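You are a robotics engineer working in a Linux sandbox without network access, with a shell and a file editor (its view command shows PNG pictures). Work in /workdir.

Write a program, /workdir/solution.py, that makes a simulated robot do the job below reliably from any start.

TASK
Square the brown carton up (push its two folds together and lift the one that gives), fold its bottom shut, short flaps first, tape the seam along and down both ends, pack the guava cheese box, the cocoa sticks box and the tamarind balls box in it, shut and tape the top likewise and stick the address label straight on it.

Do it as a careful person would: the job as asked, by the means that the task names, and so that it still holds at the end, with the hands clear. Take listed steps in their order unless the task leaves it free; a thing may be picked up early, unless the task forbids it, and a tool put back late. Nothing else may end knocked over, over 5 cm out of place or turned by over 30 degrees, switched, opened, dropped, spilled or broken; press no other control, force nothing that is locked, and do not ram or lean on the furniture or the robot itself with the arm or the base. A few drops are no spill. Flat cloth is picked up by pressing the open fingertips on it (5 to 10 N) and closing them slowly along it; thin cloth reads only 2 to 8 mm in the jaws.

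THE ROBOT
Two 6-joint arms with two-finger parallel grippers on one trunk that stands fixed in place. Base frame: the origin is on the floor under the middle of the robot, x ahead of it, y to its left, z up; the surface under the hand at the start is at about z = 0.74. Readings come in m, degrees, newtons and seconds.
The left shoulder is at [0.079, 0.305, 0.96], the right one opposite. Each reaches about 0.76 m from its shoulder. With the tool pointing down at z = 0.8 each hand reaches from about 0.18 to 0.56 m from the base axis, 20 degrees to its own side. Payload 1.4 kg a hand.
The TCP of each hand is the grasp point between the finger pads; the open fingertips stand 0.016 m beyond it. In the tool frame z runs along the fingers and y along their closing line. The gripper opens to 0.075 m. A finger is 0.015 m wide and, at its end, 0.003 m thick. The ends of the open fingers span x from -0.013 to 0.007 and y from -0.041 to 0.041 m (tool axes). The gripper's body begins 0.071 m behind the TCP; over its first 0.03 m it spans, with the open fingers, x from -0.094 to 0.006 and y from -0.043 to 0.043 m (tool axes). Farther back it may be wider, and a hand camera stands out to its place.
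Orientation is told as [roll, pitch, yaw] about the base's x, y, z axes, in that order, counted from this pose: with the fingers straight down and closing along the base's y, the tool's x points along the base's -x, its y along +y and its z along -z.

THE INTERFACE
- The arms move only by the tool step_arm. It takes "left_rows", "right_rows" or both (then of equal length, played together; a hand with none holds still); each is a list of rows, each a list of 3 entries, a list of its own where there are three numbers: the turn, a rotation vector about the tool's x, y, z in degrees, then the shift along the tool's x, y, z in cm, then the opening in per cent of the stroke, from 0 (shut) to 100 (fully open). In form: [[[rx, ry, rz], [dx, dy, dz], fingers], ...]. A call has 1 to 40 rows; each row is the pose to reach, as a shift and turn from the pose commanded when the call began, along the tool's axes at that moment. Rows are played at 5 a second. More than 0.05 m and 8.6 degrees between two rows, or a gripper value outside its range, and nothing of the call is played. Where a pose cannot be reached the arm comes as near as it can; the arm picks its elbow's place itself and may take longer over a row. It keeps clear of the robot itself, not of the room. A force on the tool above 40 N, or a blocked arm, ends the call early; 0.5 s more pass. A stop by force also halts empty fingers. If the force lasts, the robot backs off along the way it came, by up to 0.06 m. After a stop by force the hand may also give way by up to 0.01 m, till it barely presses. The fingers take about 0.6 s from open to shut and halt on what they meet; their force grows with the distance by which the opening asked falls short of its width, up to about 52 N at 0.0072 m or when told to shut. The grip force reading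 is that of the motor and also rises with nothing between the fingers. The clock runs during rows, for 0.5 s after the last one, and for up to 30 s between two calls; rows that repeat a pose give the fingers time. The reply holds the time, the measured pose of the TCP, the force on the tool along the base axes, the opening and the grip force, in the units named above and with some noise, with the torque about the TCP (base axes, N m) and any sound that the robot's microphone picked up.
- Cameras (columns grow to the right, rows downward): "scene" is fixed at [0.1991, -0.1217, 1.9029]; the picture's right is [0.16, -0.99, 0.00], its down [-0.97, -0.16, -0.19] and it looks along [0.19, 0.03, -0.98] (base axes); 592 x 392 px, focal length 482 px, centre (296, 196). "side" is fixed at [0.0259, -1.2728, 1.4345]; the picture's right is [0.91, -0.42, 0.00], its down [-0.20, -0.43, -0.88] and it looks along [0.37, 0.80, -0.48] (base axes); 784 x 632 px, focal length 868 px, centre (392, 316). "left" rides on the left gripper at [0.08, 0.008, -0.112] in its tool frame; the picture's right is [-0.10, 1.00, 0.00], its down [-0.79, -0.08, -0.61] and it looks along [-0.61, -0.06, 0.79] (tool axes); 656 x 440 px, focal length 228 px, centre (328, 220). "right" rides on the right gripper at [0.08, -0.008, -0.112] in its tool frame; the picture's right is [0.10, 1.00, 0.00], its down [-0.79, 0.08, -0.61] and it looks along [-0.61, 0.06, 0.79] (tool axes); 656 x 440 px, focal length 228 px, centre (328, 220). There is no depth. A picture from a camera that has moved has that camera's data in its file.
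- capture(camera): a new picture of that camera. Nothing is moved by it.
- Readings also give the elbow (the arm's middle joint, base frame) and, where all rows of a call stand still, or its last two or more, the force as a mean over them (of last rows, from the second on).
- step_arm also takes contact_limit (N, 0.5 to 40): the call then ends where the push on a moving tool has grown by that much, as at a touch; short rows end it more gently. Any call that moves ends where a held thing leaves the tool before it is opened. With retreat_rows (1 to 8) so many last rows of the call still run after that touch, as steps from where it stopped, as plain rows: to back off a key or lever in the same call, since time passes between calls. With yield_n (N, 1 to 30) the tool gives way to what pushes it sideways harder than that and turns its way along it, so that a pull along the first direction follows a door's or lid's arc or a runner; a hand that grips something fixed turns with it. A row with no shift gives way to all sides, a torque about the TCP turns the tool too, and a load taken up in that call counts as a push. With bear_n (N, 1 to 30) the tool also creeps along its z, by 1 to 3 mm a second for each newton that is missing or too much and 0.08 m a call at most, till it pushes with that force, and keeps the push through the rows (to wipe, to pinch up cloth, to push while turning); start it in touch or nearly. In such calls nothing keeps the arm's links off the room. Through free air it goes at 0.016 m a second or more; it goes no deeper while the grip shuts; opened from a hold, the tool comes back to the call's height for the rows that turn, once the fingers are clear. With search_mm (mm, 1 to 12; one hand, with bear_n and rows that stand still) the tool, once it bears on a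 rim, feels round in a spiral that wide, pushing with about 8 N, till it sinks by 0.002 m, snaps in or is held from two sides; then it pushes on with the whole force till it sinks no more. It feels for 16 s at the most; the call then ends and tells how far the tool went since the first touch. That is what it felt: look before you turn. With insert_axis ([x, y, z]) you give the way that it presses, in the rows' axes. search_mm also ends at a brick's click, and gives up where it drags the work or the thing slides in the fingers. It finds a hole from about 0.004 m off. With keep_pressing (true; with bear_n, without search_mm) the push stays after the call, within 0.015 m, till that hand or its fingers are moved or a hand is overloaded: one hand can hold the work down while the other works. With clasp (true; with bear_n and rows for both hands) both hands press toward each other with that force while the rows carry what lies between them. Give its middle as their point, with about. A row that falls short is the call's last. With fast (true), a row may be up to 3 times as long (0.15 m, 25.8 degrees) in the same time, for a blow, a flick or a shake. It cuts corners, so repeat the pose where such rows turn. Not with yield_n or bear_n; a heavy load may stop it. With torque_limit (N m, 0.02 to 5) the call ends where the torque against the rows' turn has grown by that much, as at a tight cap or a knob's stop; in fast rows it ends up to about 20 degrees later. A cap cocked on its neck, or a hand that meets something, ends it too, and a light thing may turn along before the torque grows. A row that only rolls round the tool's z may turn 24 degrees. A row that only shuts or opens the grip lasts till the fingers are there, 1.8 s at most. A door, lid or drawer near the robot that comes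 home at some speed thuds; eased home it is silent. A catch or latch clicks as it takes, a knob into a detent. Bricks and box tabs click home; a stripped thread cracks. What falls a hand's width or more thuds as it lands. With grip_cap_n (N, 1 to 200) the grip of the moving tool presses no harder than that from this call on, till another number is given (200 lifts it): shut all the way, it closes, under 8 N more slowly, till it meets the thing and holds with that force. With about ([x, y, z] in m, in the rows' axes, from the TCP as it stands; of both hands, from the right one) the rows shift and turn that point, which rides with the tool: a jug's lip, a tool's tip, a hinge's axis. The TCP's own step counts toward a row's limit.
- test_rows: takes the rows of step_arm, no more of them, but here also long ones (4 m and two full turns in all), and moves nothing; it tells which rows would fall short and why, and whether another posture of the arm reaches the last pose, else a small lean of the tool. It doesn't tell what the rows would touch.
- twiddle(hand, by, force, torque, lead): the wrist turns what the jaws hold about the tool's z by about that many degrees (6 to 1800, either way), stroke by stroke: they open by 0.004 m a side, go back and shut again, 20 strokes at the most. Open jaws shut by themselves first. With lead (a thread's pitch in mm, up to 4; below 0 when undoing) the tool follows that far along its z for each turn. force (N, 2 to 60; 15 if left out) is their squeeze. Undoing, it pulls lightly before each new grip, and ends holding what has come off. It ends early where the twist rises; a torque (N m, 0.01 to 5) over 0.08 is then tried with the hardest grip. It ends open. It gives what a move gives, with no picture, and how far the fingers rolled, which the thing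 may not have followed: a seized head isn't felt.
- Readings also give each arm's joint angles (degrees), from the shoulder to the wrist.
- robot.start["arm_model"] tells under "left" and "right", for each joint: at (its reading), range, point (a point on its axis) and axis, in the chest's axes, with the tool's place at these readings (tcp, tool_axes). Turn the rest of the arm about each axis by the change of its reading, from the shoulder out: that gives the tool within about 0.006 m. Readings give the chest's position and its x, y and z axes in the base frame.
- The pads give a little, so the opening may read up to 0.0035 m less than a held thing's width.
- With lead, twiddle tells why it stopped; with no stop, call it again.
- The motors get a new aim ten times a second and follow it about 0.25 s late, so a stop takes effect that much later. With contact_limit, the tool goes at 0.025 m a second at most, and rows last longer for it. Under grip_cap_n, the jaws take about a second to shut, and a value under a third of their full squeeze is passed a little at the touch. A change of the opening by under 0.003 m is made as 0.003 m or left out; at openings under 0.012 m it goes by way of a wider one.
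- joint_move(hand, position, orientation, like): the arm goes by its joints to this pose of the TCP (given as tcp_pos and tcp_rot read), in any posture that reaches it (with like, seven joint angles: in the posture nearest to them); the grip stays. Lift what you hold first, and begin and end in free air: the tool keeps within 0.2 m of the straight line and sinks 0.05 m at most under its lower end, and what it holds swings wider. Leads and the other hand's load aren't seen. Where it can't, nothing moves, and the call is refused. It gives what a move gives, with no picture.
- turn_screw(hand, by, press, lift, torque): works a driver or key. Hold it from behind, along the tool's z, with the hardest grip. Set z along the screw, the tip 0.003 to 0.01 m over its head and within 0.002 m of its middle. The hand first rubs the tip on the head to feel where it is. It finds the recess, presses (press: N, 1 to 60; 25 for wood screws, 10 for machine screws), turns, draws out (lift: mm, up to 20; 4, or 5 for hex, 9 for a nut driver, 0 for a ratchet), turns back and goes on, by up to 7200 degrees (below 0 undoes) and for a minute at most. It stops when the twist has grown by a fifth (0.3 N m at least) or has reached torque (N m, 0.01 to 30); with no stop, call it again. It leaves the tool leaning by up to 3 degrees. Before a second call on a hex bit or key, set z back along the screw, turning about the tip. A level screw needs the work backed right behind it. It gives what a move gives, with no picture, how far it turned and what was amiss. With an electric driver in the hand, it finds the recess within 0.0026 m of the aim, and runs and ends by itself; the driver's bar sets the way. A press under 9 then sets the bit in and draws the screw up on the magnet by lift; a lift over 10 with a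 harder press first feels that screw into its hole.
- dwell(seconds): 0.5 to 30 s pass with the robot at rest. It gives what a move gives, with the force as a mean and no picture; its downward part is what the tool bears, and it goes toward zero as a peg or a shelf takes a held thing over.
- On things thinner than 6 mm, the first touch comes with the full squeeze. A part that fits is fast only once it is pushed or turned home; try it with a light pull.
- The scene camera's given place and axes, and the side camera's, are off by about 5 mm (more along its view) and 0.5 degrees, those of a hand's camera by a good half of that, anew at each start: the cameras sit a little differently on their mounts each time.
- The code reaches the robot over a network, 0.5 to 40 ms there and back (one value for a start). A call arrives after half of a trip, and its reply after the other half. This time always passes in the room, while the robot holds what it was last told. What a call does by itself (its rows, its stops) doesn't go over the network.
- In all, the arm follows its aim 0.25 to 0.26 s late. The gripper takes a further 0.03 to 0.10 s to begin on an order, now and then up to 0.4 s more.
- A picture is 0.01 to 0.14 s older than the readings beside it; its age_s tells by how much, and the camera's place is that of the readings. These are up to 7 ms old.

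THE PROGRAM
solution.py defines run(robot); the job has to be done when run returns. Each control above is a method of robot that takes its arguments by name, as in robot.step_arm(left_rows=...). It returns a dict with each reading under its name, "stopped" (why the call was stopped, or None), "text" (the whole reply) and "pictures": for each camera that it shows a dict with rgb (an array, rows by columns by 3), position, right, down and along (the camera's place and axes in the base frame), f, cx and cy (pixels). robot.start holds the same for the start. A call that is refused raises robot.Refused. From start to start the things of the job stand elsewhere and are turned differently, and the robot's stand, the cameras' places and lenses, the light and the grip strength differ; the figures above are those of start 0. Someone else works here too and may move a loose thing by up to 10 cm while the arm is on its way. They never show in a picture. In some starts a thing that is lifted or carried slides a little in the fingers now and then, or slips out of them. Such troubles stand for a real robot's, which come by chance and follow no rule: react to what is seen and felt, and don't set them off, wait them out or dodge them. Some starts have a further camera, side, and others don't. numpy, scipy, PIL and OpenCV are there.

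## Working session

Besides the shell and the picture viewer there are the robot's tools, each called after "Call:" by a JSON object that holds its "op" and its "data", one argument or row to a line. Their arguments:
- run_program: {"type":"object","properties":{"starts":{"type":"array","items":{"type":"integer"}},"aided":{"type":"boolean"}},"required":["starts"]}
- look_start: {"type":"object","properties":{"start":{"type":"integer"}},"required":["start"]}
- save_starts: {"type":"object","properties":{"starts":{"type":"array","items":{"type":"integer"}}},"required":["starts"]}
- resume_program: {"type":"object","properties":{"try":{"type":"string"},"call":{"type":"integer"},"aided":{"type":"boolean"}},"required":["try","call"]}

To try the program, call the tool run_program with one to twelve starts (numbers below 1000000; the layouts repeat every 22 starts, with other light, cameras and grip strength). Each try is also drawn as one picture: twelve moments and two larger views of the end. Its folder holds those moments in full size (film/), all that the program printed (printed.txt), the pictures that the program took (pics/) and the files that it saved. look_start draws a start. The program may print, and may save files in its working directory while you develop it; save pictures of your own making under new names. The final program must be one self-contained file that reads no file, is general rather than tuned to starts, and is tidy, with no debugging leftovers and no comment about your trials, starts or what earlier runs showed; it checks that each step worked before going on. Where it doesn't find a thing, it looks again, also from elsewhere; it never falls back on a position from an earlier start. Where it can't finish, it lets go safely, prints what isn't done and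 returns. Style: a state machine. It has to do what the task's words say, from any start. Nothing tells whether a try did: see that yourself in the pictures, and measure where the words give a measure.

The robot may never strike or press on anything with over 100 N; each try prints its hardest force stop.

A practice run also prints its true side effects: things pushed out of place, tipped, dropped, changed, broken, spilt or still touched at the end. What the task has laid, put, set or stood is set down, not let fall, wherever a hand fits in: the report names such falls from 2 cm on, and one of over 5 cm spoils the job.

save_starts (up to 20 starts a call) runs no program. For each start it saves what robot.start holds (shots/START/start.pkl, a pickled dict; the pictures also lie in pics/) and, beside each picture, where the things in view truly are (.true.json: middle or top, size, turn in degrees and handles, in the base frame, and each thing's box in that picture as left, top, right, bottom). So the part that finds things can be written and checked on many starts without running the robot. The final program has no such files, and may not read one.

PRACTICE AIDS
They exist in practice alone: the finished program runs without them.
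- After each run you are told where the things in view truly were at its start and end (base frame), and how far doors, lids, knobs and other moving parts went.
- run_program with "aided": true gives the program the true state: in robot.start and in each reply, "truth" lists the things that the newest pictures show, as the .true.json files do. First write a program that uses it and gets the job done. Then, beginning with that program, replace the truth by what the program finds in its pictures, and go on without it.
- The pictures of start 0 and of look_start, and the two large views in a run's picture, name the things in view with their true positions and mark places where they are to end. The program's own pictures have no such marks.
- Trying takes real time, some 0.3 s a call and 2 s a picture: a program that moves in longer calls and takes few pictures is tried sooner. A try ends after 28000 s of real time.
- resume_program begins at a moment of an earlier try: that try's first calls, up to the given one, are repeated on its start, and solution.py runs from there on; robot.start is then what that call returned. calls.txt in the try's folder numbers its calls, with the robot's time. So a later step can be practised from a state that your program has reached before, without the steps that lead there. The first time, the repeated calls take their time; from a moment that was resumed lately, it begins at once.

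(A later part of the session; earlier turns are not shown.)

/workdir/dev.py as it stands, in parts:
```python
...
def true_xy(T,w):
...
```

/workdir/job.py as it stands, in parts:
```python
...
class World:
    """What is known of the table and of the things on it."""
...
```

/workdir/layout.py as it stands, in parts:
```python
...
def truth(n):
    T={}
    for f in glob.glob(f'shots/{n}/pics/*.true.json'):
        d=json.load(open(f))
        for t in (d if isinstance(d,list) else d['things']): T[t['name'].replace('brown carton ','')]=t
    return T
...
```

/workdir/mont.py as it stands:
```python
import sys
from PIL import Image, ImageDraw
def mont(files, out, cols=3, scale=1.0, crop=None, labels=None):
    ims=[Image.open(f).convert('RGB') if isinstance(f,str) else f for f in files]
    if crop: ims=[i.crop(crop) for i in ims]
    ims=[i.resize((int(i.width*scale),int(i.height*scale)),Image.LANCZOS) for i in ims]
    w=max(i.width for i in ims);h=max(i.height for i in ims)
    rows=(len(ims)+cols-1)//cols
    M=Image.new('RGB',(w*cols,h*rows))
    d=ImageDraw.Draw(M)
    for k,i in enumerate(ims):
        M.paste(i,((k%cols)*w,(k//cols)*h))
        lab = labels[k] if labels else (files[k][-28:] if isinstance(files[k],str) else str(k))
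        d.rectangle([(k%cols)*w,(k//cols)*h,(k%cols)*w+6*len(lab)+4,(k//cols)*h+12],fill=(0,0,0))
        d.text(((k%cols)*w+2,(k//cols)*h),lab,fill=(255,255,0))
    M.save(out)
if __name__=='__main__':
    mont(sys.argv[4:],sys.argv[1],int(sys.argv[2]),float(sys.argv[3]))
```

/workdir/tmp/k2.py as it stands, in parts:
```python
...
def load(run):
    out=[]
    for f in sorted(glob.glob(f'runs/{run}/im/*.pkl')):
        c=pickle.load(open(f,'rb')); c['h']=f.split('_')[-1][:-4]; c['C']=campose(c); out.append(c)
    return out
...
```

```bash
cd /workdir && cat parts/d_vision.py parts/e_world.py
```

```text
# ------------------------------------------------------------------------------ vision

# Tints as log(red / green) and log(blue / green), counted from the table's own.
TINTS = {'table': [(0, 0), (-0.02, -0.1)],
         'card': [(0.36, -0.12), (0.31, -0.04), (0.42, -0.28)],
         'orange': [(0.55, -0.55), (0.62, -1.0), (0.7, -1.6)],
         'pink': [(0.45, 0.25), (0.68, 0.29), (0.95, 0.36)],
         'red': [(0.95, 0.12), (1.4, 0.05)],
         'green': [(-0.17, -0.06), (-0.3, -0.22), (-0.55, -0.4)],
         'grey': [(0.12, 0.24), (0.19, 0.17)],
         'blue': [(-0.15, 0.5)]}
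COLOURS = list(TINTS) + ['white']
FINGERTIPS = np.array([(0.0034, -0.0397, 0.016), (0.0034, 0.0397, 0.016)])


class Mount:
    """The calibration of a fixed camera: its shift and its turn."""

    def __init__(self):
        self.x = np.zeros(6)
        self.sigma = np.array([0.005, 0.005, 0.01, 0.5, 0.5, 0.5])


class View:
    """One picture, sorted into colours, with the camera's pose and the arms' bulk at that time."""

    def __init__(self, picture, owner, arms, table_tints):
        self.rgb, self.owner = np.asarray(picture['rgb']), owner
        self.size = self.rgb.shape[:2]
        self.focal, self.centre = picture['f'], np.array([picture['cx'], picture['cy']]) - 0.5
        axes = np.column_stack([picture['right'], picture['down'], picture['along']])
        self.told = Pose(picture['position'], Rotation.from_matrix(axes).as_matrix())
        self.postures = {arm: (arm.joints(arm.footing.inverse() @ arm.pose) - arm.x[:6], arm.opening)
                         for arm in arms}
        if owner in arms:
            self.told = owner.reading.inverse() @ self.told
        self.colour = self.sort_colours(table_tints.setdefault(owner, []))
        self.robot = None
        self.mask_robot()

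    @property
    def mount(self):
        return self.told @ Pose(self.owner.x[-6:-3], rotation(self.owner.x[-3:]))

    @property
    def pose(self):
        if self.owner not in self.postures:
            return self.mount
        arm = self.owner
        return arm.footing @ arm.tool(self.postures[arm][0] + arm.x[:6]) @ self.mount

    def project(self, points, pose=None):
        """The pixels of points, and their depths."""
        local = (pose or self.pose).inverse() @ points
        depth = local[..., 2]
        return self.centre + self.focal * local[..., :2] / np.maximum(depth, 0.01)[..., None], depth

    def on_table(self, pixels):
        """Where the rays of pixels meet the table's plane."""
        pose = self.pose
        rays = np.c_[(pixels - self.centre) / self.focal, np.ones(len(pixels))] @ pose.R.T
        return pose.p + rays * (TABLE - pose.p[2]) / np.minimum(rays[:, 2:], -1e-3)

    def sort_colours(self, known_tints):
        logs = np.log(cv2.GaussianBlur(self.rgb.astype(np.float32), (0, 0), 0.7) + 4)
        tint = logs[..., [0, 2, 1]] - logs[..., 1:2] * (1, 1, 0)
        rows, columns = np.mgrid[:self.size[0]:4, :self.size[1]:4].reshape(2, -1)
        sample, spots = tint[rows, columns], self.on_table(np.c_[columns, rows])
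        green = ((np.abs(spots[:, :2] - (0.45, -0.2)) < (0.14, 0.45)).all(1)
                 & (sample[:, 0] < 0.01) & (sample[:, :2].sum(1) < -0.18))
        if green.sum() > 150:
            known_tints.append(np.median(sample[green], 0))
        if not known_tints:
            return np.full(self.size, COLOURS.index('blue'))
        tint -= np.median(known_tints, 0)
        kinds = [(k, shade) for k, shades in enumerate(TINTS.values()) for shade in shades]
        distances = [(tint[..., 0] - u) ** 2 + 0.6 * (tint[..., 1] - v) ** 2 for _, (u, v) in kinds]
        colour = np.array([k for k, _ in kinds])[np.argmin(distances, 0)]
        colour[(colour == COLOURS.index('grey')) & (tint[..., 2] > 0.05)] = COLOURS.index('white')
        return colour.astype(np.uint8)

    def shows(self, colour):
        return (self.colour == COLOURS.index(colour)).astype(np.uint8)

    def mask_robot(self):
        self.robot = np.zeros(self.size, np.uint8)
        for arm, (q, opening) in self.postures.items():
            balls = arm.balls(q + arm.x[:6], opening)
            for pixel, depth, radius in zip(*self.project(balls[:, :3]), balls[:, 3]):
                if depth > radius + 0.03:
                    slant = math.hypot(self.focal, norm(pixel - self.centre))
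                    cv2.circle(self.robot, pixel.round().astype(int).tolist(),
                               int(slant * (radius + 0.004) / depth) + 2, 1, -1)

    def draw(self, blocks):
        """The blocks' silhouette, and the edges of their outlines as pairs of corner numbers."""
        mask, edges = np.zeros(self.size, np.uint8), []
        for k, (pixels, depths) in enumerate(zip(*self.project(blocks))):
            if depths.min() > 0.02:
                hull = cv2.convexHull(pixels.astype(np.float32), returnPoints=False).ravel()
                cv2.fillConvexPoly(mask, (pixels[hull] * 16).round().astype(np.int32), 1, shift=4)
                edges += zip(8 * k + hull, 8 * k + np.roll(hull, -1))
        return mask, np.array(edges, int).reshape(-1, 2)

    def evidence(self, thing, others):
        """Per pixel: 1 in the thing's colours, -1 in others, 0 where something may hide it."""
        weights = np.array([thing.colours.get(name, -1) for name in COLOURS], np.float32)
        hidden = self.robot.copy()
        for other in others:
            hidden |= cv2.dilate(self.draw(other.bulk())[0], np.ones((3, 3)))
        return weights[self.colour] * (1 - hidden)

    def outline_term(self, thing, evidence, reach):
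        """Match the thing's outline to colour steps within reach; gives the misfit's function."""
        mask, edges = self.draw(thing.blocks())
        corners = self.project(thing.blocks().reshape(-1, 3))[0]
        counts = np.minimum(norm(corners[edges[:, 1]] - corners[edges[:, 0]]) / 3, 25).astype(int)
        if counts.sum() < 5:
            return None
        first, last = np.repeat(edges, counts, 0).T
        share = np.concatenate([(np.arange(n) + 0.5) / n for n in counts])[:, None]

        def samples():
            points = thing.blocks().reshape(-1, 3)
            return self.project(points[first] * (1 - share) + points[last] * share)[0]

        pixels = samples()
        outward = unit(corners[last] - corners[first])[:, ::-1] * (1, -1)
        steps = np.arange(-reach - 3, reach + 3) + 0.5
        profile = look_up(evidence, pixels[:, None] + steps[:, None] * outward[:, None])
        windows = np.lib.stride_tricks.sliding_window_view(profile, 6, axis=1)
        contrast = windows @ np.repeat([1 / 6, -1 / 6], 3)
        offsets = np.arange(-reach, reach + 1)
        best = (contrast - 0.15 * np.abs(offsets) / reach).argmax(1)
        each = np.arange(len(best))
        found = pixels + outward * (offsets[best] + windows[each, best].sum(1) / 2)[:, None]
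        good = (contrast[each, best] > 0.65) & (look_up(mask, (pixels + 2 * outward)[None])[0] == 0)
        if good.sum() < 4:
            return None
        return lambda: ((samples() - found) * outward).sum(1)[good]


def look_up(image, pixels):
    """Interpolate an image at a two-dimensional array of pixels; 0 outside of it."""
    return cv2.remap(image, pixels.astype(np.float32), None, cv2.INTER_LINEAR)


def improve(priors, terms, tolerance):
    """One robust Gauss-Newton step on the x of all that priors names.

    Each term is a function that gives misfits in pixels, with what it depends on.
    """
    slots = [(item, k) for item in priors for k in np.flatnonzero(item.sigma)]
    normal = np.eye(len(slots))
    slope = np.array([(item.x[k] - priors[item][k]) / item.sigma[k] for item, k in slots])
    for function, depends in terms:
        misfit = function()
        jacobian = np.zeros((len(misfit), len(slots)))
        for column, (item, k) in enumerate(slots):
            if item in depends:
                item.x[k] += 1e-3 * item.sigma[k]
                jacobian[:, column] = (function() - misfit) / 1e-3
                item.x[k] -= 1e-3 * item.sigma[k]
        weighted = jacobian.T / (tolerance + misfit ** 2 / tolerance) ** 2
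        normal += weighted @ jacobian
        slope += weighted @ misfit
    for (item, k), step in zip(slots, np.linalg.solve(normal, slope)):
        item.x[k] -= step * item.sigma[k]


def fit(priors, evidence, reaches, extra_terms=()):
    """Fit outlines from coarse to fine; evidence holds an image for each (thing, view)."""
    for reach in reaches:
        terms = [(view.outline_term(thing, image, reach), (thing, view.owner))
                 for (thing, view), image in evidence.items()]
        improve(priors, [term for term in terms if term[0]] + list(extra_terms), reach / 2.5)


def inner_points(thing, count=90):
    """Points spread through the thing, in its own frame."""
    random, parts = np.random.default_rng(0), thing.shape()
    edges = parts[:, [4, 2, 1]] - parts[:, :1]
    volumes = norm(edges).prod(1)
    chosen = random.choice(len(parts), count, p=volumes / volumes.sum())
    return parts[chosen, 0] + np.einsum('ni,nij->nj', random.random((count, 3)), edges[chosen])


def agreement(evidence, points):
    """How well each row of points lies in the thing's colours, from -1 to 1."""
    total, seen = 0, 0
    for (_, view), image in evidence.items():
        pixels, depths = view.project(points)
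        values = look_up(image, pixels) * (depths > 0.03)
        total, seen = total + values, seen + np.abs(values)
    return (total / np.maximum(seen, 1)).mean(1)


def search(thing, evidence, spots, yaws):
    """Put the thing at the spot and the yaw that agree best with the pictures."""
    points = inner_points(thing)
    scores = np.array([agreement(evidence, spots[:, None] + points @ rz(yaw).T) for yaw in yaws])
    k, spot = np.unravel_index(scores.argmax(), scores.shape)
    thing.put(Pose(spots[spot], rz(yaws[k])))


def grid(centre, half_x, half_y, step):
    """Spots on the table round a centre."""
    x, y = np.mgrid[-half_x:half_x + 1e-6:step, -half_y:half_y + 1e-6:step].reshape(2, -1)
    return np.c_[x + centre[0], y + centre[1], np.full(len(x), TABLE)]


def fingertip_term(views):
    """Ties a hand's camera to the open fingers, whose tips stand still in all of its pictures."""
    view = views[0]
    fingers = np.mean([other.shows('grey') for other in views], 0) > 0.7
    fingers = cv2.morphologyEx(fingers.astype(np.uint8), cv2.MORPH_OPEN, np.ones((3, 3)))
    pixels = np.argwhere(fingers)[:, ::-1]
    tips = []
    for expected in view.project(FINGERTIPS, view.told)[0]:
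        near = pixels[norm(pixels - expected) < 25]
        if not len(near):
            raise Trouble(f'the {view.owner.name} camera does not show the fingers')
        tips.append((near[near[:, 1] <= near[:, 1].min() + 1, 0].mean(), near[:, 1].min()))
    return lambda: np.tile((view.project(FINGERTIPS, view.mount)[0] - tips).ravel(), 10), (view.owner,)
# ------------------------------------------------------------------------------ the world

class World:
    """What is known of the table and of the things on it."""

    def __init__(self):
        self.carton, self.gun, self.label = Carton(), Gun(), Label()
        self.feeder = Box('label feeder', {'grey': 1, 'white': 0.8, 'blue': 0.8}, (0.102, 0.116, 0.073))
        self.boxes = [Box('guava cheese box', {'pink': 1, 'red': 0.8, 'white': 0}, (0.095, 0.048, 0.032), 1.7),
                      Box('cocoa sticks box', {'orange': 1, 'card': 0.5, 'white': 0}, (0.11, 0.044, 0.036), 1.2),
                      Box('tamarind balls box', {'green': 1, 'white': 0}, (0.075, 0.05, 0.038), 0.9)]
        self.things = [self.carton, self.gun, self.feeder, *self.boxes]
        self.top = None
        self.leaflet = block((0.58, -0.7, TABLE), (0.9, 0.1, TABLE + 0.3))

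    def fixtures(self):
        """The table, the leaflet on it and the robot's own stand."""
        return [block((0.1, -1, 0.6), (1.3, 0.6, TABLE)), self.leaflet,
                block((-0.2, -0.42, 0.84), (0.15, 0.42, 0.89))]

    def obstacles(self, but=()):
        bulks = [thing.bulk() for thing in self.things + [self.label]
                 if thing.on_table and thing not in but]
        return Solids(np.concatenate([self.fixtures()] + bulks))

    def depth_on_top(self, points):
        """How far points lie inside the table top's edges."""
        return (self.top.half[0] - np.abs(points @ self.top.axes[0].T - self.top.origin[0]))[..., :2].min(-1)

    def find_table(self, views):
        """Find the table's top, and the leaflet that leans back from its foot on it."""
        spots = grid((0.55, -0.2), 0.5, 0.75, 0.005).reshape(201, -1, 3)
        def seen(colour):
            return np.array([look_up(view.shows(colour) * (1 - view.robot), view.project(spots)[0])
                             * (norm(spots - view.pose.p) < 2.2 * (view.pose.p[2] - TABLE))
                             for view in views])
        green = seen('table').any(0)
        (x, y), size, yaw = cv2.minAreaRect(spots[largest_patch(green)][:, :2].astype(np.float32))
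        half = np.r_[size, 0.01] / 2
        self.top = Solids([Pose((x, y, TABLE), rz(yaw)) @ block(-half, half)])
        sheet = spots[largest_patch(seen('white').any(0) & ~green & (self.depth_on_top(spots) > 0))]
        yaw = max(range(-40, 41), key=lambda a: ((sheet - sheet.mean(0)) @ rz(a))[:, 0].min())
        local = sheet @ rz(yaw)
        foot = local[local[:, 0] < local[:, 0].min() + 0.03]
        self.leaflet = (Pose(rz(yaw) @ (foot[:, 0].min(), 0, TABLE), rz(yaw) @ ry(15))
                        @ block((0, foot[:, 1].min() - 0.01, 0), (0.15, foot[:, 1].max() + 0.01, 0.31)))

    def evidence(self, thing, views):
        beneath = self.feeder if thing is self.label else None
        others = [other for other in self.things if other.on_table and other not in (thing, beneath)]
        return {(thing, view): view.evidence(thing, others) for view in views}

    def locate(self, thing, views, least=0.7):
        """Fit a thing to the pictures: near its last place, or else anywhere on the table."""
        evidence, before = self.evidence(thing, views), thing.x.copy()
        for near in (True, False) if thing.on_table else (False,):
            if near:
                spots, yaws = grid(thing.x, 0.04, 0.04, 0.005), thing.x[2] + np.arange(-16, 17, 4)
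            else:
                spots, yaws = grid((0.48, -0.2), 0.32, 0.6, 0.01), np.arange(0, thing.period, 7.5)
                spots = spots[self.depth_on_top(spots) > 0.02]
                spots = spots[Solids([self.leaflet]).gaps(np.c_[spots + 0.02 * UP, 0 * spots[:, 0]]) > 0.01]
            search(thing, evidence, spots, yaws)
            fit({thing: thing.x.copy()}, evidence, (12, 8, 6, 4, 3, 3, 2, 2))
            if agreement(evidence, thing.pose @ inner_points(thing)[None])[0] > least:
                thing.on_table = True
                return True
            thing.x = before.copy()
        return False

    def locate_label(self, views):
        """The label lies in the middle of the feeder's front edge; find which edge that is."""
        evidence = self.evidence(self.label, views)
        sides = [self.feeder.pose.turned(rz(90 * k)) @ Pose((-0.043, 0, 0)) for k in range(4)]
        points = inner_points(self.label)
        self.label.put(sides[agreement(evidence, np.array([side @ points for side in sides])).argmax()])
        self.feeder.x[2] = self.label.x[2]
        fit({self.label: self.label.x.copy()}, evidence, (8, 6, 4, 3, 2, 2))
        self.label.on_table = agreement(evidence, self.label.pose @ points[None])[0] > 0.3
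        return self.label.on_table

    def orient_flat_carton(self, views):
        """Its outline is the same both ways round; the dark slits between the flaps are not."""
        def darkness(turn):
            line = np.array([(-0.035, y, 0.01) for y in (-0.11, -0.09, -0.07, 0.07, 0.09, 0.11)])
            across = line[:, None] + np.linspace(-0.012, 0.012, 17)[:, None] * (1, 0, 0)
            total = 0
            for view in views:
                pixels = view.project(self.carton.pose.turned(rz(turn)) @ across)[0]
                shade = look_up(view.rgb[..., 0].astype(np.float32), pixels)
                shade = shade[look_up(view.shows('card'), pixels).mean(1) > 0.75]
                total += (1 - shade.min(1) / np.median(shade, 1)).sum()
            return total

        self.carton.x[2] = nearest(self.carton.x[2] + max((0, 180), key=darkness), -90, 360)

    def calibrate(self, views, things, reaches, extra_terms):
        """Fit the things, the arms and the cameras to the pictures, all at once."""
        priors = {view.owner: 0 * view.owner.x for view in views}
        priors.update({thing: thing.x.copy() for thing in things})
        evidence = {}
        for thing in things:
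            evidence.update(self.evidence(thing, views))
        fit(priors, evidence, reaches, extra_terms)
        for view in views:
            view.mask_robot()


def largest_patch(mask):
    count, labels, stats, _ = cv2.connectedComponentsWithStats(
        cv2.morphologyEx(mask.astype(np.uint8), cv2.MORPH_OPEN, np.ones((2, 2))))
    if count < 2:
        raise Trouble('the table is not in view')
    return labels == 1 + stats[1:, cv2.CC_STAT_AREA].argmax()
```

```bash
cd /workdir && cat parts/f_rig.py dev.py; cat tmp/v2.py
```

```text
# ------------------------------------------------------------------------------ motion

class Rig:
    """Moves the arms in true coordinates, finds ways round things and takes pictures."""

    def __init__(self, robot, world):
        self.robot, self.world = robot, world
        self.left, self.right = self.arms = Arm('left'), Arm('right')
        self.scene, self.table_tints = Mount(), {}
        self.heard = []
        for arm in self.arms:
            arm.read(robot.start)
            arm.goal = arm.sent = arm.reading

    def other(self, arm):
        return self.right if arm is self.left else self.left

    def call(self, tool, **arguments):
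        try:
            reply = getattr(self.robot, tool)(**arguments)
        except self.robot.Refused as refusal:
            raise Trouble(f'{tool} was refused: {refusal}') from None
        for arm in self.arms:
            arm.read(reply)
        for line in reply['text'].splitlines():
            if line.startswith('heard:'):
                self.heard += line.replace(',', ' ').split()[1:]
        return reply

    def look(self, owner):
        camera = 'scene' if owner is self.scene else owner.name
        picture = self.call('capture', camera=camera)['pictures'][camera]
        return View(picture, owner, self.arms, self.table_tints)

    def play(self, paths, **options):
        """Run paths of one true pose a row; a stop on the way is trouble."""
        for start in range(0, len(next(iter(paths.values()))), 40):
            rows, last = {}, {}
            for arm, path in paths.items():
                orders = [arm.order(pose) for pose in path[start:start + 40]]
                last[arm] = path[start:start + 40][-1], orders[-1]
                rows[f'{arm.name}_rows'] = [
                    [arm.sent.turn_to(order).tolist(), (100 * (arm.sent.inverse() @ order.p)).tolist(),
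                     100 * float(arm.jaws) / FULL_OPENING] for order in orders]
            reply = self.call('step_arm', **rows, **options)
            stop = reply['stopped'] or ('out of reach' if 'out of reach' in reply['text'] else None)
            for arm in paths:
                arm.goal, arm.sent = (arm.pose, arm.reading) if stop else last[arm]
                arm.in_step &= not stop
            if stop:
                raise Trouble(f'a move was stopped: {stop}')

    def move_together(self, ways, speed=0.1, **options):
        """Move along straight lines through poses, as many for one arm as for the other."""
        ways = {arm: [arm.goal] + list(way) for arm, way in ways.items()}
        rows = np.max([[max(5 * norm(b.p - a.p) / speed, norm(a.turn_to(b)) / 6.5, 1e-3)
                        + norm((b.wrench - a.wrench)[:3]) / 2.5 for a, b in zip(way, way[1:])]
                       for way in ways.values()], 0)
        clock = np.r_[0, np.cumsum(rows)]
        ticks = np.linspace(0, clock[-1], math.ceil(clock[-1]) + 1)
        places = np.interp(ticks[all(arm.in_step for arm in ways):], clock, np.arange(len(clock)))
        legs = np.minimum(places.astype(int), len(rows) - 1)
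        self.play({arm: [way[k].toward(way[k + 1], place - k) for k, place in zip(legs, places)]
                   for arm, way in ways.items()}, **options)

    def move(self, arm, *way, speed=0.1, **options):
        self.move_together({arm: way}, speed, **options)

    def grip(self, arm, jaws, force=200):
        arm.jaws = jaws
        self.move(arm, arm.goal, grip_cap_n=force)

    def settle(self, *arms):
        """Take up what the soft joints fall short of their aim in free air."""
        for arm in arms:
            arm.trim += np.clip(arm.joints(arm.goal) - arm.joints(arm.pose), -2.5, 2.5)
        self.move_together({arm: [arm.goal] for arm in arms})

    def travel(self, arm, goal, jaws=None):
        """Go to a pose by any free way, and set the jaws on the way."""
        jaws = arm.jaws if jaws is None else jaws
        way = [arm.tool(q) for q in self.route(arm, arm.joints(goal), jaws)]
        arm.trim = np.zeros(6)
        if jaws != arm.jaws and len(way) > 1:
            self.move(arm, *way[:len(way) // 2], speed=0.2)
            way = way[len(way) // 2:]
        arm.jaws = jaws
        self.move(arm, *way, speed=0.2)
        if not arm.in_step:
            self.get_in_step(arm)

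    def get_in_step(self, arm):
        """Rows count from the last command, which a stop leaves unknown: give an absolute one."""
        order = arm.order(arm.goal)
        turn = Rotation.from_matrix(order.R @ TOOL_DOWN).as_euler('xyz', degrees=True)
        try:
            reply = self.call('joint_move', hand=arm.name, position=order.p.tolist(),
                              orientation=turn.tolist(), like=list(arm.angles))
        except Trouble:
            return
        arm.in_step = not reply['stopped']
        arm.sent = order if arm.in_step else arm.reading

    def room(self, arm, q, obstacles, jaws=None):
        """The arm's least distance from the obstacles and from itself."""
        balls = arm.balls(q, jaws)
        outriggers = balls[-len(STALK) - len(arm.cargo):][2:]
        return min(obstacles.gap(balls[3:]), ball_gap(outriggers, balls[:13]) + 0.015)

    def ease(self, arm, poses, obstacles, jaws=None):
        """The least margin that the poses leave, in degrees of a joint or in millimetres."""
        least = math.inf
        for pose in poses:
            least = min(least, arm.slack(pose) - 2)
            if least > 0:
                least = min(least, 1000 * self.room(arm, arm.joints(pose), obstacles, jaws))
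            if least <= 0:
                break
        return least

    def route(self, arm, goal, jaws):
        """Joint angles in small steps to a goal, by the shortest way over a random roadmap."""
        start, other = arm.joints(arm.goal), self.other(arm)
        obstacles, beside = self.world.obstacles(), other.balls(other.joints(other.goal))
        levers = np.array([1, 1, 0.8, 0.5, 0.45, 0.35])

        def room(q, opening):
            return min(self.room(arm, q, obstacles, opening), ball_gap(arm.balls(q, opening), beside))

        ends = [(start, arm.jaws, room(start, arm.jaws)), (goal, jaws, room(goal, jaws))]

        def free(q):
            distances = [norm((q - end) * levers) for end, _, _ in ends]
            wanted = min(gap - 0.002 + 0.001 * far for (_, _, gap), far in zip(ends, distances))
            return room(q, ends[np.argmin(distances)][1]) >= min(wanted, 0.025)

        def steps(a, b):
            return np.linspace(a, b, int(norm((b - a) * levers) / 1.5) + 2)[1:]

        def clear(a, b):
            return all(map(free, random.permutation(steps(a, b))))

        random = np.random.default_rng(len(self.heard))
        if clear(start, goal):
            return steps(start, goal)
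        shares = np.clip(random.uniform(-0.5, 1.5, (600, 1)), 0, 1)
        spread = random.uniform(3, 28, (600, 1)) / np.sqrt(levers)
        samples = np.clip(start + shares * (goal - start) + random.normal(0, spread), arm.LOW + 7, arm.HIGH - 7)
        nodes = np.array([start, goal, *itertools.islice(filter(free, samples), 200)])
        lengths = norm((nodes[:, None] - nodes) * levers)
        reached, heap = set(), [(0, 0, [0])]
        while heap:
            _, length, path = heapq.heappop(heap)
            here = path[-1]
            if here in reached or (here and not clear(nodes[path[-2]], nodes[here])):
                continue
            if here == 1:
                return np.vstack([steps(nodes[a], nodes[b]) for a, b in zip(path, path[1:])])
            reached.add(here)
            for k in set(range(len(nodes))) - reached:
                farther = length + lengths[here, k]
                heapq.heappush(heap, (farther + lengths[k, 1], farther, path + [k]))
        raise Trouble(f'the {arm.name} arm finds no free way')


def choose(options, ease, what, enough=8):
    """The first option with enough ease, or else the easiest that is possible at all."""
    best, most = None, 0
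    for option in options:
        margin = ease(option)
        if margin >= enough:
            return option
        if margin > most:
            best, most = option, margin
    if best is None:
        raise Trouble(f'there is no way to {what}')
    return best
import sys,glob,pickle,os,time; sys.path.insert(0,'/workdir')
import job
from job import *
from PIL import Image
np.set_printoptions(suppress=True,linewidth=220,precision=3)
def overlay(v,things,scale=1,at=None,half=0.2,px=360):
    im=v.rgb.copy(); off=np.zeros(2)
    if at is not None:
        c,d=v.project(np.array(at,float)); r=min(v.focal*half/max(d,0.05),300); scale=px/(2*r); off=c-r
        im=cv2.warpAffine(im,np.c_[np.eye(2)*scale,-off*scale],(px,px),flags=cv2.INTER_CUBIC)
    for t in things:
        B=t.blocks() if hasattr(t,'blocks') else t; m=np.zeros(im.shape[:2],np.uint8)
        for p,d in zip(*v.project(B)):
            if d.min()>0.02: cv2.fillConvexPoly(m,cv2.convexHull((((p-off)*scale)*16).astype(np.int32)),1,shift=4)
        cv2.drawContours(im,cv2.findContours(m,cv2.RETR_LIST,cv2.CHAIN_APPROX_NONE)[0],-1,(0,255,255),1)
    return im
def sheet(ims,fn='/workdir/tmp/a.png',n=4):
    ims=list(ims); n=min(n,len(ims)); ims+=[ims[0]*0]*(-len(ims)%n)
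    Image.fromarray(np.vstack([np.hstack(ims[i:i+n]) for i in range(0,len(ims),n)])).save(fn)
def true_xy(T,w):
    out={}
    for th,k in[(w.gun,'red tape gun'),(w.label,'address label'),(w.carton,'brown carton')]+[(b,b.name) for b in w.boxes]:
        if k in T:
            t=T[k]; P=Pose(t['centre'],rz(t['yaw']))
            if th is w.carton: P=P@Pose((0.07,0,0))
            if th is w.label: P=P.turned(rz(90))
            out[th]=np.r_[P.p[:2],P.yaw]
    return out
def errs(T,w):
    return ' '.join(f"{th.name[:4]}({(th.x[0]-x[0])*1e3:.0f},{(th.x[1]-x[1])*1e3:.0f},{nearest(th.x[2]-x[2],0,180 if th in w.boxes else 360):.1f})" for th,x in true_xy(T,w).items())
import sys; sys.path.insert(0,'/workdir')
from dev import *
def setup(run,sel):
    arms=[Arm('left'),Arm('right')]; scene=Mount(); tints={}; V=[]
    for i,f in enumerate(sorted(glob.glob(f'runs/{run}/im/*.pkl'))):
        h=f.split('_')[-1][:-4]
        if h=='side' or (h!='scene' and not sel(i)): continue
        c=pickle.load(open(f,'rb'))
        for a in arms: m=c['meas'][a.name]; a.goal=a.reading=Pose(m.p,m.R); a.opening=0.075
        V.append(View(c,{'left':arms[0],'right':arms[1],'scene':scene}[h],arms,tints))
    w=World(); w.find_table(V[:1])
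    ok=[w.locate(t,V[:1]) for t in w.things]
    ex=[fingertip_term([v for v in V if v.owner is a]) for a in arms]
    w.calibrate(V,[w.carton],(30,20,12,8,5),ex)
    ok2=[w.locate(t,V) for t in w.things]; w.locate_label(V); w.orient_flat_carton(V)
    w.calibrate(V,w.things+[w.label],(6,4,3,2,2),ex); w.find_table(V)
    return w,arms,V,c['truth'],ex,(sum(ok),sum(ok2))
if __name__=='__main__':
  for run in sys.argv[1:]:
    for sel in(lambda i:True,lambda i:i%3==0,lambda i:i%3==1):
        t=time.time(); w,arms,V,T,ex,ok=setup(run,sel); print(run,ok,round(time.time()-t),errs(T,w),(w.feeder.pose.inverse()@w.label.pose.p))
        for a in arms:
            P=[tip_at(np.array([0.43,-0.15,z]),aim(-70*a.side,e,r)) for z,e,r in((0.75,85,0),(0.9,50,170 if a.side<0 else 0))]; P[1]=tip_at(np.array([0.5,0,0.9]),aim(-30*a.side,25,60))
            print('    ',a.x[:6].round(1),(a.x[6:9]*1e3).round(1),[((a.order(p)@TIP-p@TIP)*1e3).round(1).tolist() for p in P])
        if len(V)>30: sheet([overlay(v,w.things+[w.label,w.leaflet[None]],at=(0.5,-0.15,0.75),half=0.45,px=480) for v in(V[0],V[8],V[30])])
```

```bash
cd /workdir && cat exp.py; cat dry.py; cat L; cat layout.py; cat tmp/f1.py tmp/f2.py tmp/f3.py
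```

```text
from rig import *
from body import *
def views(h,n,seed,c):
    rng=np.random.default_rng(seed); out=[]
    while len(out)<n:
        s=1 if h=='left' else -1
        R=aim(rng.uniform(-100,30)*s,rng.uniform(5,95),rng.uniform(-110,110))
        p=np.array([rng.uniform(0.3,0.6),rng.uniform(-0.25,0.15) if h=='left' else rng.uniform(-0.45,0.0),rng.uniform(0.86,1.0)])
        P=Pose(p,R); cam=P@[0.08,0,-0.112]; d=R.T@unit(c-cam)
        if margin(h,p,R)<5 or not(-0.45<d[0]<-0.05) or abs(d[1])>0.45 or d[2]<0: continue
        B=body(h,P,0.075)
        if (B[:,2]-B[:,3])[:-7].min()<0.84 or (B[:,0]+B[:,3]).max()>0.72 or plate(B[:-7])<0.03: continue
        out.append(P)
    Q=[ik(h,P.p,P.R) for P in out]; order=[0]
    while len(order)<n: order.append(min((i for i in range(n) if i not in order),key=lambda i:np.abs(Q[i]-Q[order[-1]]).max()))
    return [out[i] for i in order]
def run(robot):
    g=Rig(robot); c=np.array(g.truth['brown carton']['centre'])+[0,0.08,0]
    park={h:fk(h,np.array([s*35,0,80,40,0,0.])) for h,s in zip(HANDS,(1,-1))}
    g.go(**{h:swing(h,g.cmd[h],park[h]) for h in HANDS}); g.snap('scene'); g.snap('side')
    for h in HANDS:
        for P in views(h,20,1,c):
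            W=swing(h,g.cmd[h],P); W=[w.moved([0,0,max(0,0.86-w.p[2])]) for w in W]
            g.go(**{h:W},v=0.2,w=40); g.snap(h)
        g.go(**{h:swing(h,g.cmd[h],park[h])})
import sys,os,pickle,shutil
sys.path.insert(0,'/workdir'); os.chdir('/workdir')
import rig, layout
from body import *
n=int(sys.argv[1]); T=layout.truth(n)
st=pickle.load(open(f'shots/{n}/start.pkl','rb')); st['truth']=list(T.values())
shutil.rmtree('/tmp/dry',ignore_errors=True); os.makedirs('/tmp/dry'); os.chdir('/tmp/dry')
class R: start=st
def call(s,name,**kw):
    s.n+=1; worst={}; o={h:s.grip[h]*0.00075 for h in HANDS}
    def note(k,v,lim,*info):
        if v<lim and v<worst.get(k,(9e9,))[0]: worst[k]=(round(float(v),3),*info)
    cur=dict(s.sent)
    for i in range(max(len(kw.get(h+'_rows',[])) for h in HANDS)):
        for h in HANDS:
            if h+'_rows' not in kw: continue
            r=kw[h+'_rows'][i]; o[h]=r[2]*0.00075
            P=s.sent[h]@Pose(np.array(r[1])/100,Rot.from_rotvec(np.radians(r[0])).as_matrix()); s.meas[h]=P.moved([0,0,max(0,TZ-(P@hand_points(h,o[h]))[:,2].min())])
            if np.linalg.norm(P.p-cur[h].p)>0.05 or angle(P.R,cur[h].R)>8.6: print('step too long',s.n,h)
            cur[h]=P; q=ik(h,P.p,P.R)
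            note(h+' margin',margin(h,P.p,P.R),2,i,None if q is None else q.round())
        S={h:body(h,cur[h],o[h]) for h in HANDS}
        if s.load['right']: S['right']=np.vstack([S['right'],moved(cur['right']@GH.inv(),GUN)])
        note('arms',gap(S['left'],S['right']),0.012,i)
        for h in HANDS:
            if h+'_rows' not in kw: continue
            note(h+' plate',plate(S[h][:-7]),0.005,i)
            if getattr(s,'obst',None): note(h+' carton',cartongap(S[h],*s.obst),0.003,i)
    if worst: print('call',s.n,worst)
    s.last={'stopped':None,'text':'','pictures':st['pictures']}
    return s.last
Rig.call=call
Rig.snap=lambda s,*a:call(s,'capture')
import exp; exp.run(R); print('dry ok')
#!/bin/bash
# show log of the last run and montage its pictures:  L cols scale [glob]
d=$(ls -d runs/* | tail -1); echo $d; cut -c1-${W:-200} $d/log.txt | tail -${N:-60}
rm -f tmp/a.png; python3 mont.py tmp/a.png ${1:-4} ${2:-0.5} $d/im/${3:-*}.png 2>/dev/null
import json,glob,numpy as np,cv2
from kin import *
from PIL import Image
from mont import mont
def truth(n):
    T={}
    for f in glob.glob(f'shots/{n}/pics/*.true.json'):
        d=json.load(open(f))
        for t in (d if isinstance(d,list) else d['things']): T[t['name'].replace('brown carton ','')]=t
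    return T
if __name__=='__main__':
    T=truth(0)
    for k,t in T.items(): print(k,{a:b for a,b in t.items() if a!='name'})
import sys; sys.path.insert(0,'/workdir')
from dev import *
R=Arm('right'); w=World(); O=Solids([w.fixtures()[0],w.fixtures()[2]])
def gun_at(M,x,z,psi,H):
    G=M.R@np.column_stack([(1,0,0),UP,(0,-1,0)])@rz(-psi)
    return Pose(M@(x,0,z)-G@Gun.ROLLER,G)@H
def ok(P): return R.slack(P)>6 and O.gap(R.balls(R.joints(P),0.02)[3:])>0.012
def rng(M,pts,H):
    a=[p for p in range(0,140,5) if all(ok(gun_at(M,x,z,p,H)) for x,z in pts)]
    return f'{a[0]:3d}-{a[-1]:3d}' if a else '   -   '
for phi in(0,15,25):
  H=Pose((-0.04-phi*0.0004,-0.017,0.024),np.diag([1.,-1,-1])@ry(phi))
  for X,Y in((0.40,-0.17),(0.44,-0.17),(0.44,-0.12),(0.48,-0.17)):
    print(phi,X,Y,' | '.join(' '.join(rng(Pose((X,Y,z),rz(yaw)),p,H) for p in([(0.125,-0.055),(0.125,0.015)],[(0,0.014)],[(-0.125,0.014)],[(-0.125,-0.055)])) for z,yaw in((0.912,-85),(0.845,-85),(0.845,-95))))
import sys; sys.path.insert(0,'/workdir')
from dev import *
w=World(); O=Solids([w.fixtures()[0],w.fixtures()[2]]); A=Arm('left'),Arm('right')
def ok(a,P): return a.slack(P)>5 and Rig.room(None,a,a.joints(P),O,0.06)>0.01
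for X,Y in((0.43,-0.16),(0.40,-0.16),(0.43,-0.11),(0.40,-0.11),(0.37,-0.16)):
  for yaw in(-85,-90,-95,-100):
    out=[]
    for a,beta in((A[0],50),(A[0],60),(A[1],38),(A[1],44),(A[1],50)):
          M=Pose((X,Y,0.815),rz(yaw))
          good=[phi for phi in range(-100,61,5) if ok(a,M.turned(rx(-phi))@tip_at(np.array([-a.side*0.1086,0,0]),aim(90-90*a.side,90-beta,180)))]
          runs=np.split(good,np.nonzero(np.diff(good)>5)[0]+1); r=max(runs,key=len)
          out.append(f'{r[0]:4d}..{r[-1]:3d}' if len(r) else '    -    ')
    print(X,Y,yaw,' '.join(out))
import sys; sys.path.insert(0,'/workdir')
from dev import *
L,R=Arm('left'),Arm('right'); w=World()
H=Pose((-0.04,-0.017,0.024),np.diag([1.,-1,-1])); R.carry(placed(H.inverse(),w.gun.balls),3.5); print(w.gun.balls.mean(0))
def gun_at(M,x,z,psi):
    G=M.R@np.column_stack([(1,0,0),UP,(0,-1,0)])@rz(-psi)
    return Pose(M@(x,0,z)-G@Gun.ROLLER,G)@H

n=len(R.cargo)
for X,Y,yaw in((0.435,-0.13,-85),(0.435,-0.13,-95),(0.42,-0.13,-90),(0.435,-0.10,-90),(0.42,-0.10,-90)):
 for z in(0.912,0.845):
  M=Pose((X,Y,z),rz(yaw)); O=Solids([w.fixtures()[0],w.fixtures()[2],Pose((0.58,0,0.74),ry(20))@block((0,-.4,0),(.1,.03,.31))]); C=Solids([M@block((-.11,-.075,-.17),(.11,.075,0))])
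  S=[[R.balls(R.joints(gun_at(M,-0.12,zz,psi)),0.02) for zz,psi in l] for l in(((0.014,14),(-0.02,14),(-0.05,14)),((-0.05,26),(-0.05,37),(-0.05,48)))]
  S=[np.vstack([b[-n:] for b in S[0]]),np.vstack([b[-n:] for b in S[1]]),np.vstack([b[:-n] for b in S[0]+S[1]])]
  res=[]
  for x,y,az,el,roll in itertools.product((-0.06,-0.03,0,0.03),(-0.03,0,0.03),range(-100,10,12),(40,48,56,64,72),(-90,-45,0,45)):
    P=tip_at(M@(x,y,0),aim(az,el,roll))
    if L.slack(P)<8: continue
    q=L.joints(P); B=L.balls(q,0.03)
    if Rig.room(None,L,q,O,0.03)<0.005 or C.gap(B[-6:])<0.01: continue
    res.append(([round(ball_gap(B,s)*1000) for s in S],x,y,az,el,roll))
  res.sort(key=lambda r:-min(r[0])); print(z,X,Y,yaw,res[:2],[r for r in res if r[2]==0 and r[5]==0][:1])
```

View /workdir/start0/pics/000_scene.png

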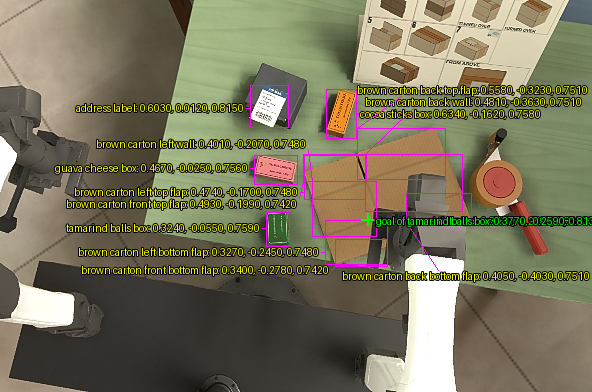

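View /workdir/start0/pics/000_side.png

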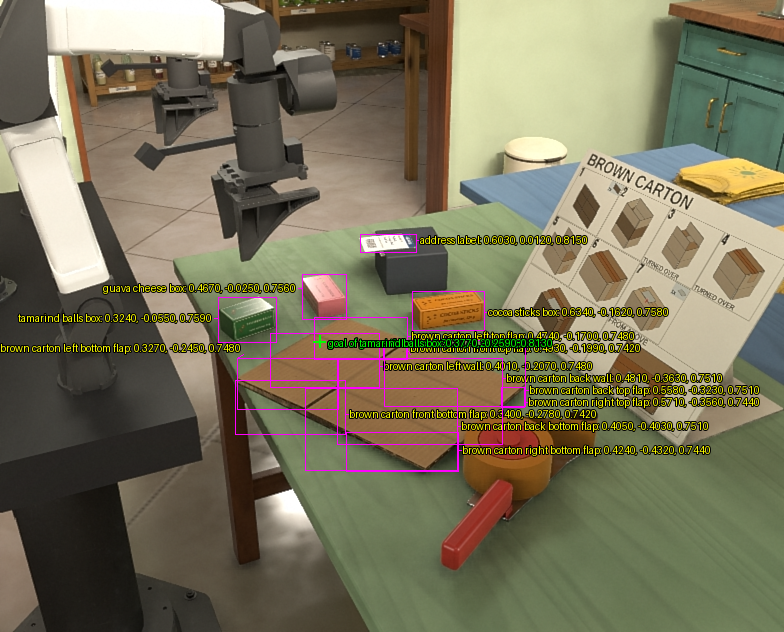

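```bash
cd /workdir && cat > tmp/lay.py <<'E'
import sys; sys.path.insert(0,'/workdir')
from dev import *
import layout
w=World()
for n in range(22):
    T=layout.truth(n); X=true_xy(T,w)
    print(n,' '.join(f"{t.name[:4]}({x[0]:.2f},{x[1]:.2f},{x[2]:.0f})" for t,x in X.items()))
E
python3 tmp/lay.py; cat map.py | head -30; ls tmp | head -80; python3 -c "
import json
d=json.load(open('shots/0/pics/000_scene.true.json')); 
for t in (d if isinstance(d,list) else d['things']): print(t)" | cut -c1-260 | head -30
```

```text
0 addr(0.60,0.01,-14) brow(0.45,-0.30,-63) guav(0.47,-0.03,-93) coco(0.63,-0.16,-8) tama(0.32,-0.06,12)
1 addr(0.42,0.18,-4) brow(0.27,-0.22,-109) guav(0.28,0.18,98) coco(0.36,0.07,5) tama(0.20,0.04,-131)
2 addr(0.59,0.23,-30) brow(0.47,-0.11,-3) guav(0.34,0.06,5) coco(0.43,0.14,-18) tama(0.48,0.32,31)
3 addr(0.68,0.17,11) brow(0.52,-0.22,-78) guav(0.47,0.26,-82) coco(0.67,0.06,-1) tama(0.50,0.07,-19)
4 addr(0.49,0.14,0) guav(0.33,0.21,9) coco(0.48,0.24,3) tama(0.29,0.11,108)
5 addr(0.56,0.14,-4) brow(0.42,-0.30,-100) guav(0.40,0.15,-50) coco(0.56,0.01,168) tama(0.39,0.04,136)
6 addr(0.54,0.13,8) brow(0.43,-0.27,-103) guav(0.44,0.20,118) coco(0.48,0.02,-13) tama(0.35,0.07,-85)
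7 addr(0.49,0.09,22) brow(0.38,-0.32,-71) guav(0.33,0.15,42) coco(0.37,-0.07,-3) tama(0.31,0.01,91)
8 addr(0.53,0.21,-4) brow(0.54,-0.12,7) guav(0.41,0.23,-167) coco(0.42,0.35,148) tama(0.46,0.12,89)
9 addr(0.54,0.18,3) brow(0.40,-0.22,-66) guav(0.50,0.32,-63) coco(0.56,0.02,149) tama(0.31,0.10,-104)
10 addr(0.57,0.17,8) brow(0.49,-0.20,-98) guav(0.37,0.15,-1) coco(0.54,0.04,-3) tama(0.49,0.13,-77)
11 tape(0.41,-0.53,8) addr(0.56,0.03,-6) guav(0.29,0.06,58) coco(0.37,-0.05,0) tama(0.48,0.01,-87)
12 addr(0.47,0.22,16) brow(0.36,-0.21,172) guav(0.27,0.07,112) coco(0.53,0.04,-110) tama(0.40,0.09,-72)
13 addr(0.33,0.20,25) brow(0.30,-0.23,-86) guav(0.23,0.10,-96) coco(0.52,0.01,7) tama(0.33,0.05,-153)
14 tape(0.42,-0.59,24) addr(0.54,-0.00,37) brow(0.37,-0.30,4) guav(0.35,0.07,157) coco(0.40,-0.09,106) tama(0.27,-0.06,-131)
15 addr(0.59,0.09,0) brow(0.54,-0.28,-90) guav(0.43,0.01,-19) coco(0.59,-0.04,45) tama(0.38,0.11,-47)
16 addr(0.49,0.14,0) guav(0.27,0.14,119) coco(0.55,0.02,34) tama(0.32,-0.01,-165)
17 addr(0.40,0.21,15) brow(0.42,-0.17,-64) guav(0.25,0.23,-88) coco(0.45,0.11,-4) tama(0.22,0.09,129)
18 addr(0.60,-0.00,-1) brow(0.42,-0.30,-47) guav(0.38,0.10,-31) coco(0.46,-0.09,2) tama(0.32,-0.02,56)
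19 addr(0.47,0.13,1) guav(0.37,0.12,-62) coco(0.48,-0.01,-13) tama(0.28,-0.03,-30)
20 addr(0.54,0.14,0) guav(0.45,0.11,10) coco(0.36,0.03,-91) tama(0.45,0.19,166)
21 addr(0.49,0.13,14) brow(0.42,-0.31,-124) guav(0.38,0.03,83) coco(0.52,-0.04,163) tama(0.34,0.16,-99)
from layout import *
ims=[]
S=260
def uv(p): return (int((0.55-p[1])*S),int((1.0-p[0])*S))
def rectp(c,s,yaw,x=None):
    R=rz(yaw)[:2,:2]; x=x or (-s[0]/2,s[0]/2)
    return np.array([uv(np.array(c[:2])+R@[a,b]) for a,b in((x[0],-s[1]/2),(x[1],-s[1]/2),(x[1],s[1]/2),(x[0],s[1]/2))])
for n in range(22):
    T=truth(n); im=np.full((int(S*1.0),int(S*1.35),3),255,np.uint8)
    for y in(.3,-.3): cv2.circle(im,uv((0.06,y)),int(.5*S),(200,200,200),1); cv2.circle(im,uv((0.06,y)),4,(0,0,0),-1)
    cv2.line(im,uv((.15,.42)),uv((.15,-.42)),(0,0,0),1)
    for x in (.3,.4,.5,.6): cv2.line(im,uv((x,.55)),uv((x,.5)),(0,0,0),1)
    cv2.line(im,uv((0,0)),uv((1,0)),(230,230,230),1)
    for k,t in T.items():
        if 'size' not in t or 'centre' not in t: continue
        col={'guava':(255,100,160),'cocoa':(255,140,0),'tamar':(0,160,0),'addre':(0,0,255),'red t':(255,0,0)}.get(k[:5],(80,80,80))
        if k=='brown carton': continue
        cv2.polylines(im,[rectp(t['centre'],t['size'],t['yaw'])],True,col,1)
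    c=(np.array(T['front top flap']['pivot'])+T['front bottom flap']['pivot'])/2; a=T['front top flap']['axis']; yaw=np.degrees(np.arctan2(a[1],a[0]))
    P=rectp(c,[0,.241],yaw,(-.105,.245)); cv2.polylines(im,[P],True,(150,90,30),1); cv2.line(im,tuple(P[1]),tuple(P[2]),(150,90,30),3)
    cv2.putText(im,'T',uv(c[:2]+rz(yaw)[:2,:2]@[0.07,0.09]),0,0.4,(0,0,0),1)
    ims.append(Image.fromarray(im))
    print(n,[k for k in T if 'flap' not in k and 'wall' not in k and 'box' not in k])
mont(ims,'tmp/a.png',5,1)
a.png
b.png
c1.py
c2.py
col.py
exp_long.py
f1.py
f2.py
f3.py
free.pkl
g1.py
g2.py
k1.py
k2.py
k3.py
k4.py
lay.py
m_059_start15.pkl
m_059_start3.pkl
m_059_start5.pkl
ov.py
ref_059_start15.pkl
ref_059_start3.pkl
ref_059_start5.pkl
s1.py
s2.py
t_059_start15.pkl
t_059_start3.pkl
t_059_start5.pkl
v1.py
v2.py
v3.py
v4.py
v5.py
v6.py
{'name': 'brown carton', 'centre': [0.417, -0.239, 0.742], 'size': [0.21, 0.101, 0.004], 'yaw': -63.0, 'tilt': 0, 'foot_top_z': [0.74, 0.743]}
{'name': 'guava cheese box', 'centre': [0.467, -0.025, 0.756], 'size': [0.095, 0.048, 0.032], 'yaw': -93.0, 'tilt': 0, 'foot_top_z': [0.74, 0.772], 'box': [254, 155, 297, 184]}
{'name': 'brown carton inside', 'top': [0.377, -0.259, 0.813], 'size': [0.198, 0.128], 'yaw': -63.0}
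{'name': 'cocoa sticks box', 'centre': [0.634, -0.162, 0.758], 'size': [0.11, 0.044, 0.036], 'yaw': -8.0, 'tilt': 0, 'foot_top_z': [0.74, 0.776], 'box': [326, 89, 356, 138]}
{'name': 'tamarind balls box', 'centre': [0.324, -0.055, 0.759], 'size': [0.075, 0.05, 0.038], 'yaw': 12.0, 'tilt': 0, 'foot_top_z': [0.74, 0.778], 'box': [266, 212, 289, 246]}
{'name': 'address label', 'centre': [0.603, 0.012, 0.815], 'size': [0.06, 0.09, 0.0], 'yaw': -104.0, 'tilt': 0, 'foot_top_z': [0.814, 0.816], 'box': [250, 85, 288, 127]}
{'name': 'brown carton left bottom flap', 'centre': [0.327, -0.245, 0.748], 'handles': [[0.314, -0.278, 0.749]], 'moves': 'turns', 'axis': [0.46, -0.89, 0.03], 'pivot': [0.359, -0.229, 0.748], 'now': 0.0, 'shut_open': [90.0, 0.0], 'box': [325, 220, 387, 264]}
{'name': 'brown carton front bottom flap', 'centre': [0.34, -0.278, 0.742], 'handles': [[0.3, -0.261, 0.742]], 'moves': 'turns', 'axis': [-0.46, 0.89, 0.0], 'pivot': [0.372, -0.262, 0.742], 'now': 0.0, 'shut_open': [90.0, 0.0], 'box': [335, 239, 387, 266]}
{'name': 'brown carton left wall', 'centre': [0.401, -0.207, 0.748], 'moves': 'turns', 'axis': [-0.89, -0.46, 0.0], 'pivot': [0.433, -0.27, 0.749], 'now': 2.0, 'shut_open': [90.0, 0.0], 'box': [312, 181, 376, 236]}
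{'name': 'brown carton back bottom flap', 'centre': [0.405, -0.403, 0.751], 'handles': [[0.396, -0.445, 0.751]], 'moves': 'turns', 'axis': [0.46, -0.89, 0.0], 'pivot': [0.436, -0.386, 0.751], 'now': 0.0, 'shut_open': [90.0, 0.0], 'box': [406, 193, 471, 222]}
{'name': 'brown carton right bottom flap', 'centre': [0.424, -0.432, 0.744], 'handles': [[0.39, -0.425, 0.743]], 'moves': 'turns', 'axis': [-0.46, 0.89, -0.03], 'pivot': [0.456, -0.416, 0.744], 'now': -0.0, 'shut_open': [90.0, 0.0]}
{'name': 'brown carton back wall', 'centre': [0.481, -0.363, 0.751], 'moves': 'turns', 'axis': [-0.89, -0.46, 0.0], 'pivot': [0.53, -0.456, 0.749], 'now': 178.0, 'shut_open': [90.0, 0.0], 'box': [365, 154, 462, 211]}
{'name': 'brown carton left top flap', 'centre': [0.474, -0.17, 0.748], 'handles': [[0.498, -0.157, 0.748]], 'moves': 'turns', 'axis': [-0.46, 0.89, -0.03], 'pivot': [0.442, -0.186, 0.748], 'now': 0.0, 'shut_open': [90.0, 0.0], 'box': [304, 155, 365, 199]}
{'name': 'brown carton front top flap', 'centre': [0.493, -0.199, 0.742], 'handles': [[0.518, -0.186, 0.742]], 'moves': 'turns', 'axis': [0.46, -0.89, 0.0], 'pivot': [0.462, -0.215, 0.742], 'now': 0.0, 'shut_open': [90.0, 0.0], 'box': [303, 154, 366, 181]}
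{'name': 'brown carton back top flap', 'centre': [0.558, -0.323, 0.751], 'handles': [[0.582, -0.311, 0.751]], 'moves': 'turns', 'axis': [-0.46, 0.89, 0.0], 'pivot': [0.526, -0.34, 0.751], 'now': 0.0, 'shut_open': [90.0, 0.0], 'box': [357, 128, 445, 179]}
{'name': 'brown carton right top flap', 'centre': [0.571, -0.356, 0.744], 'handles': [[0.595, -0.343, 0.744]], 'moves': 'turns', 'axis': [0.46, -0.89, 0.03], 'pivot': [0.539, -0.372, 0.744], 'now': -0.0, 'shut_open': [90.0, 0.0]}
```

```bash
cd /workdir && python3 mont.py tmp/a.png 4 0.8 $(for n in 1 2 4 7 8 11 12 13 14 15 18 21; do echo shots/$n/pics/000_scene.png; done) && python3 -c "
from PIL import Image; print(Image.open('tmp/a.png').size)"; ls shots/1/pics
```

```text
(1892, 939)
000_left.json
000_left.png
000_left.true.json
000_right.json
000_right.png
000_right.true.json
000_scene.json
000_scene.png
000_scene.true.json
000_side.json
000_side.png
000_side.true.json
```

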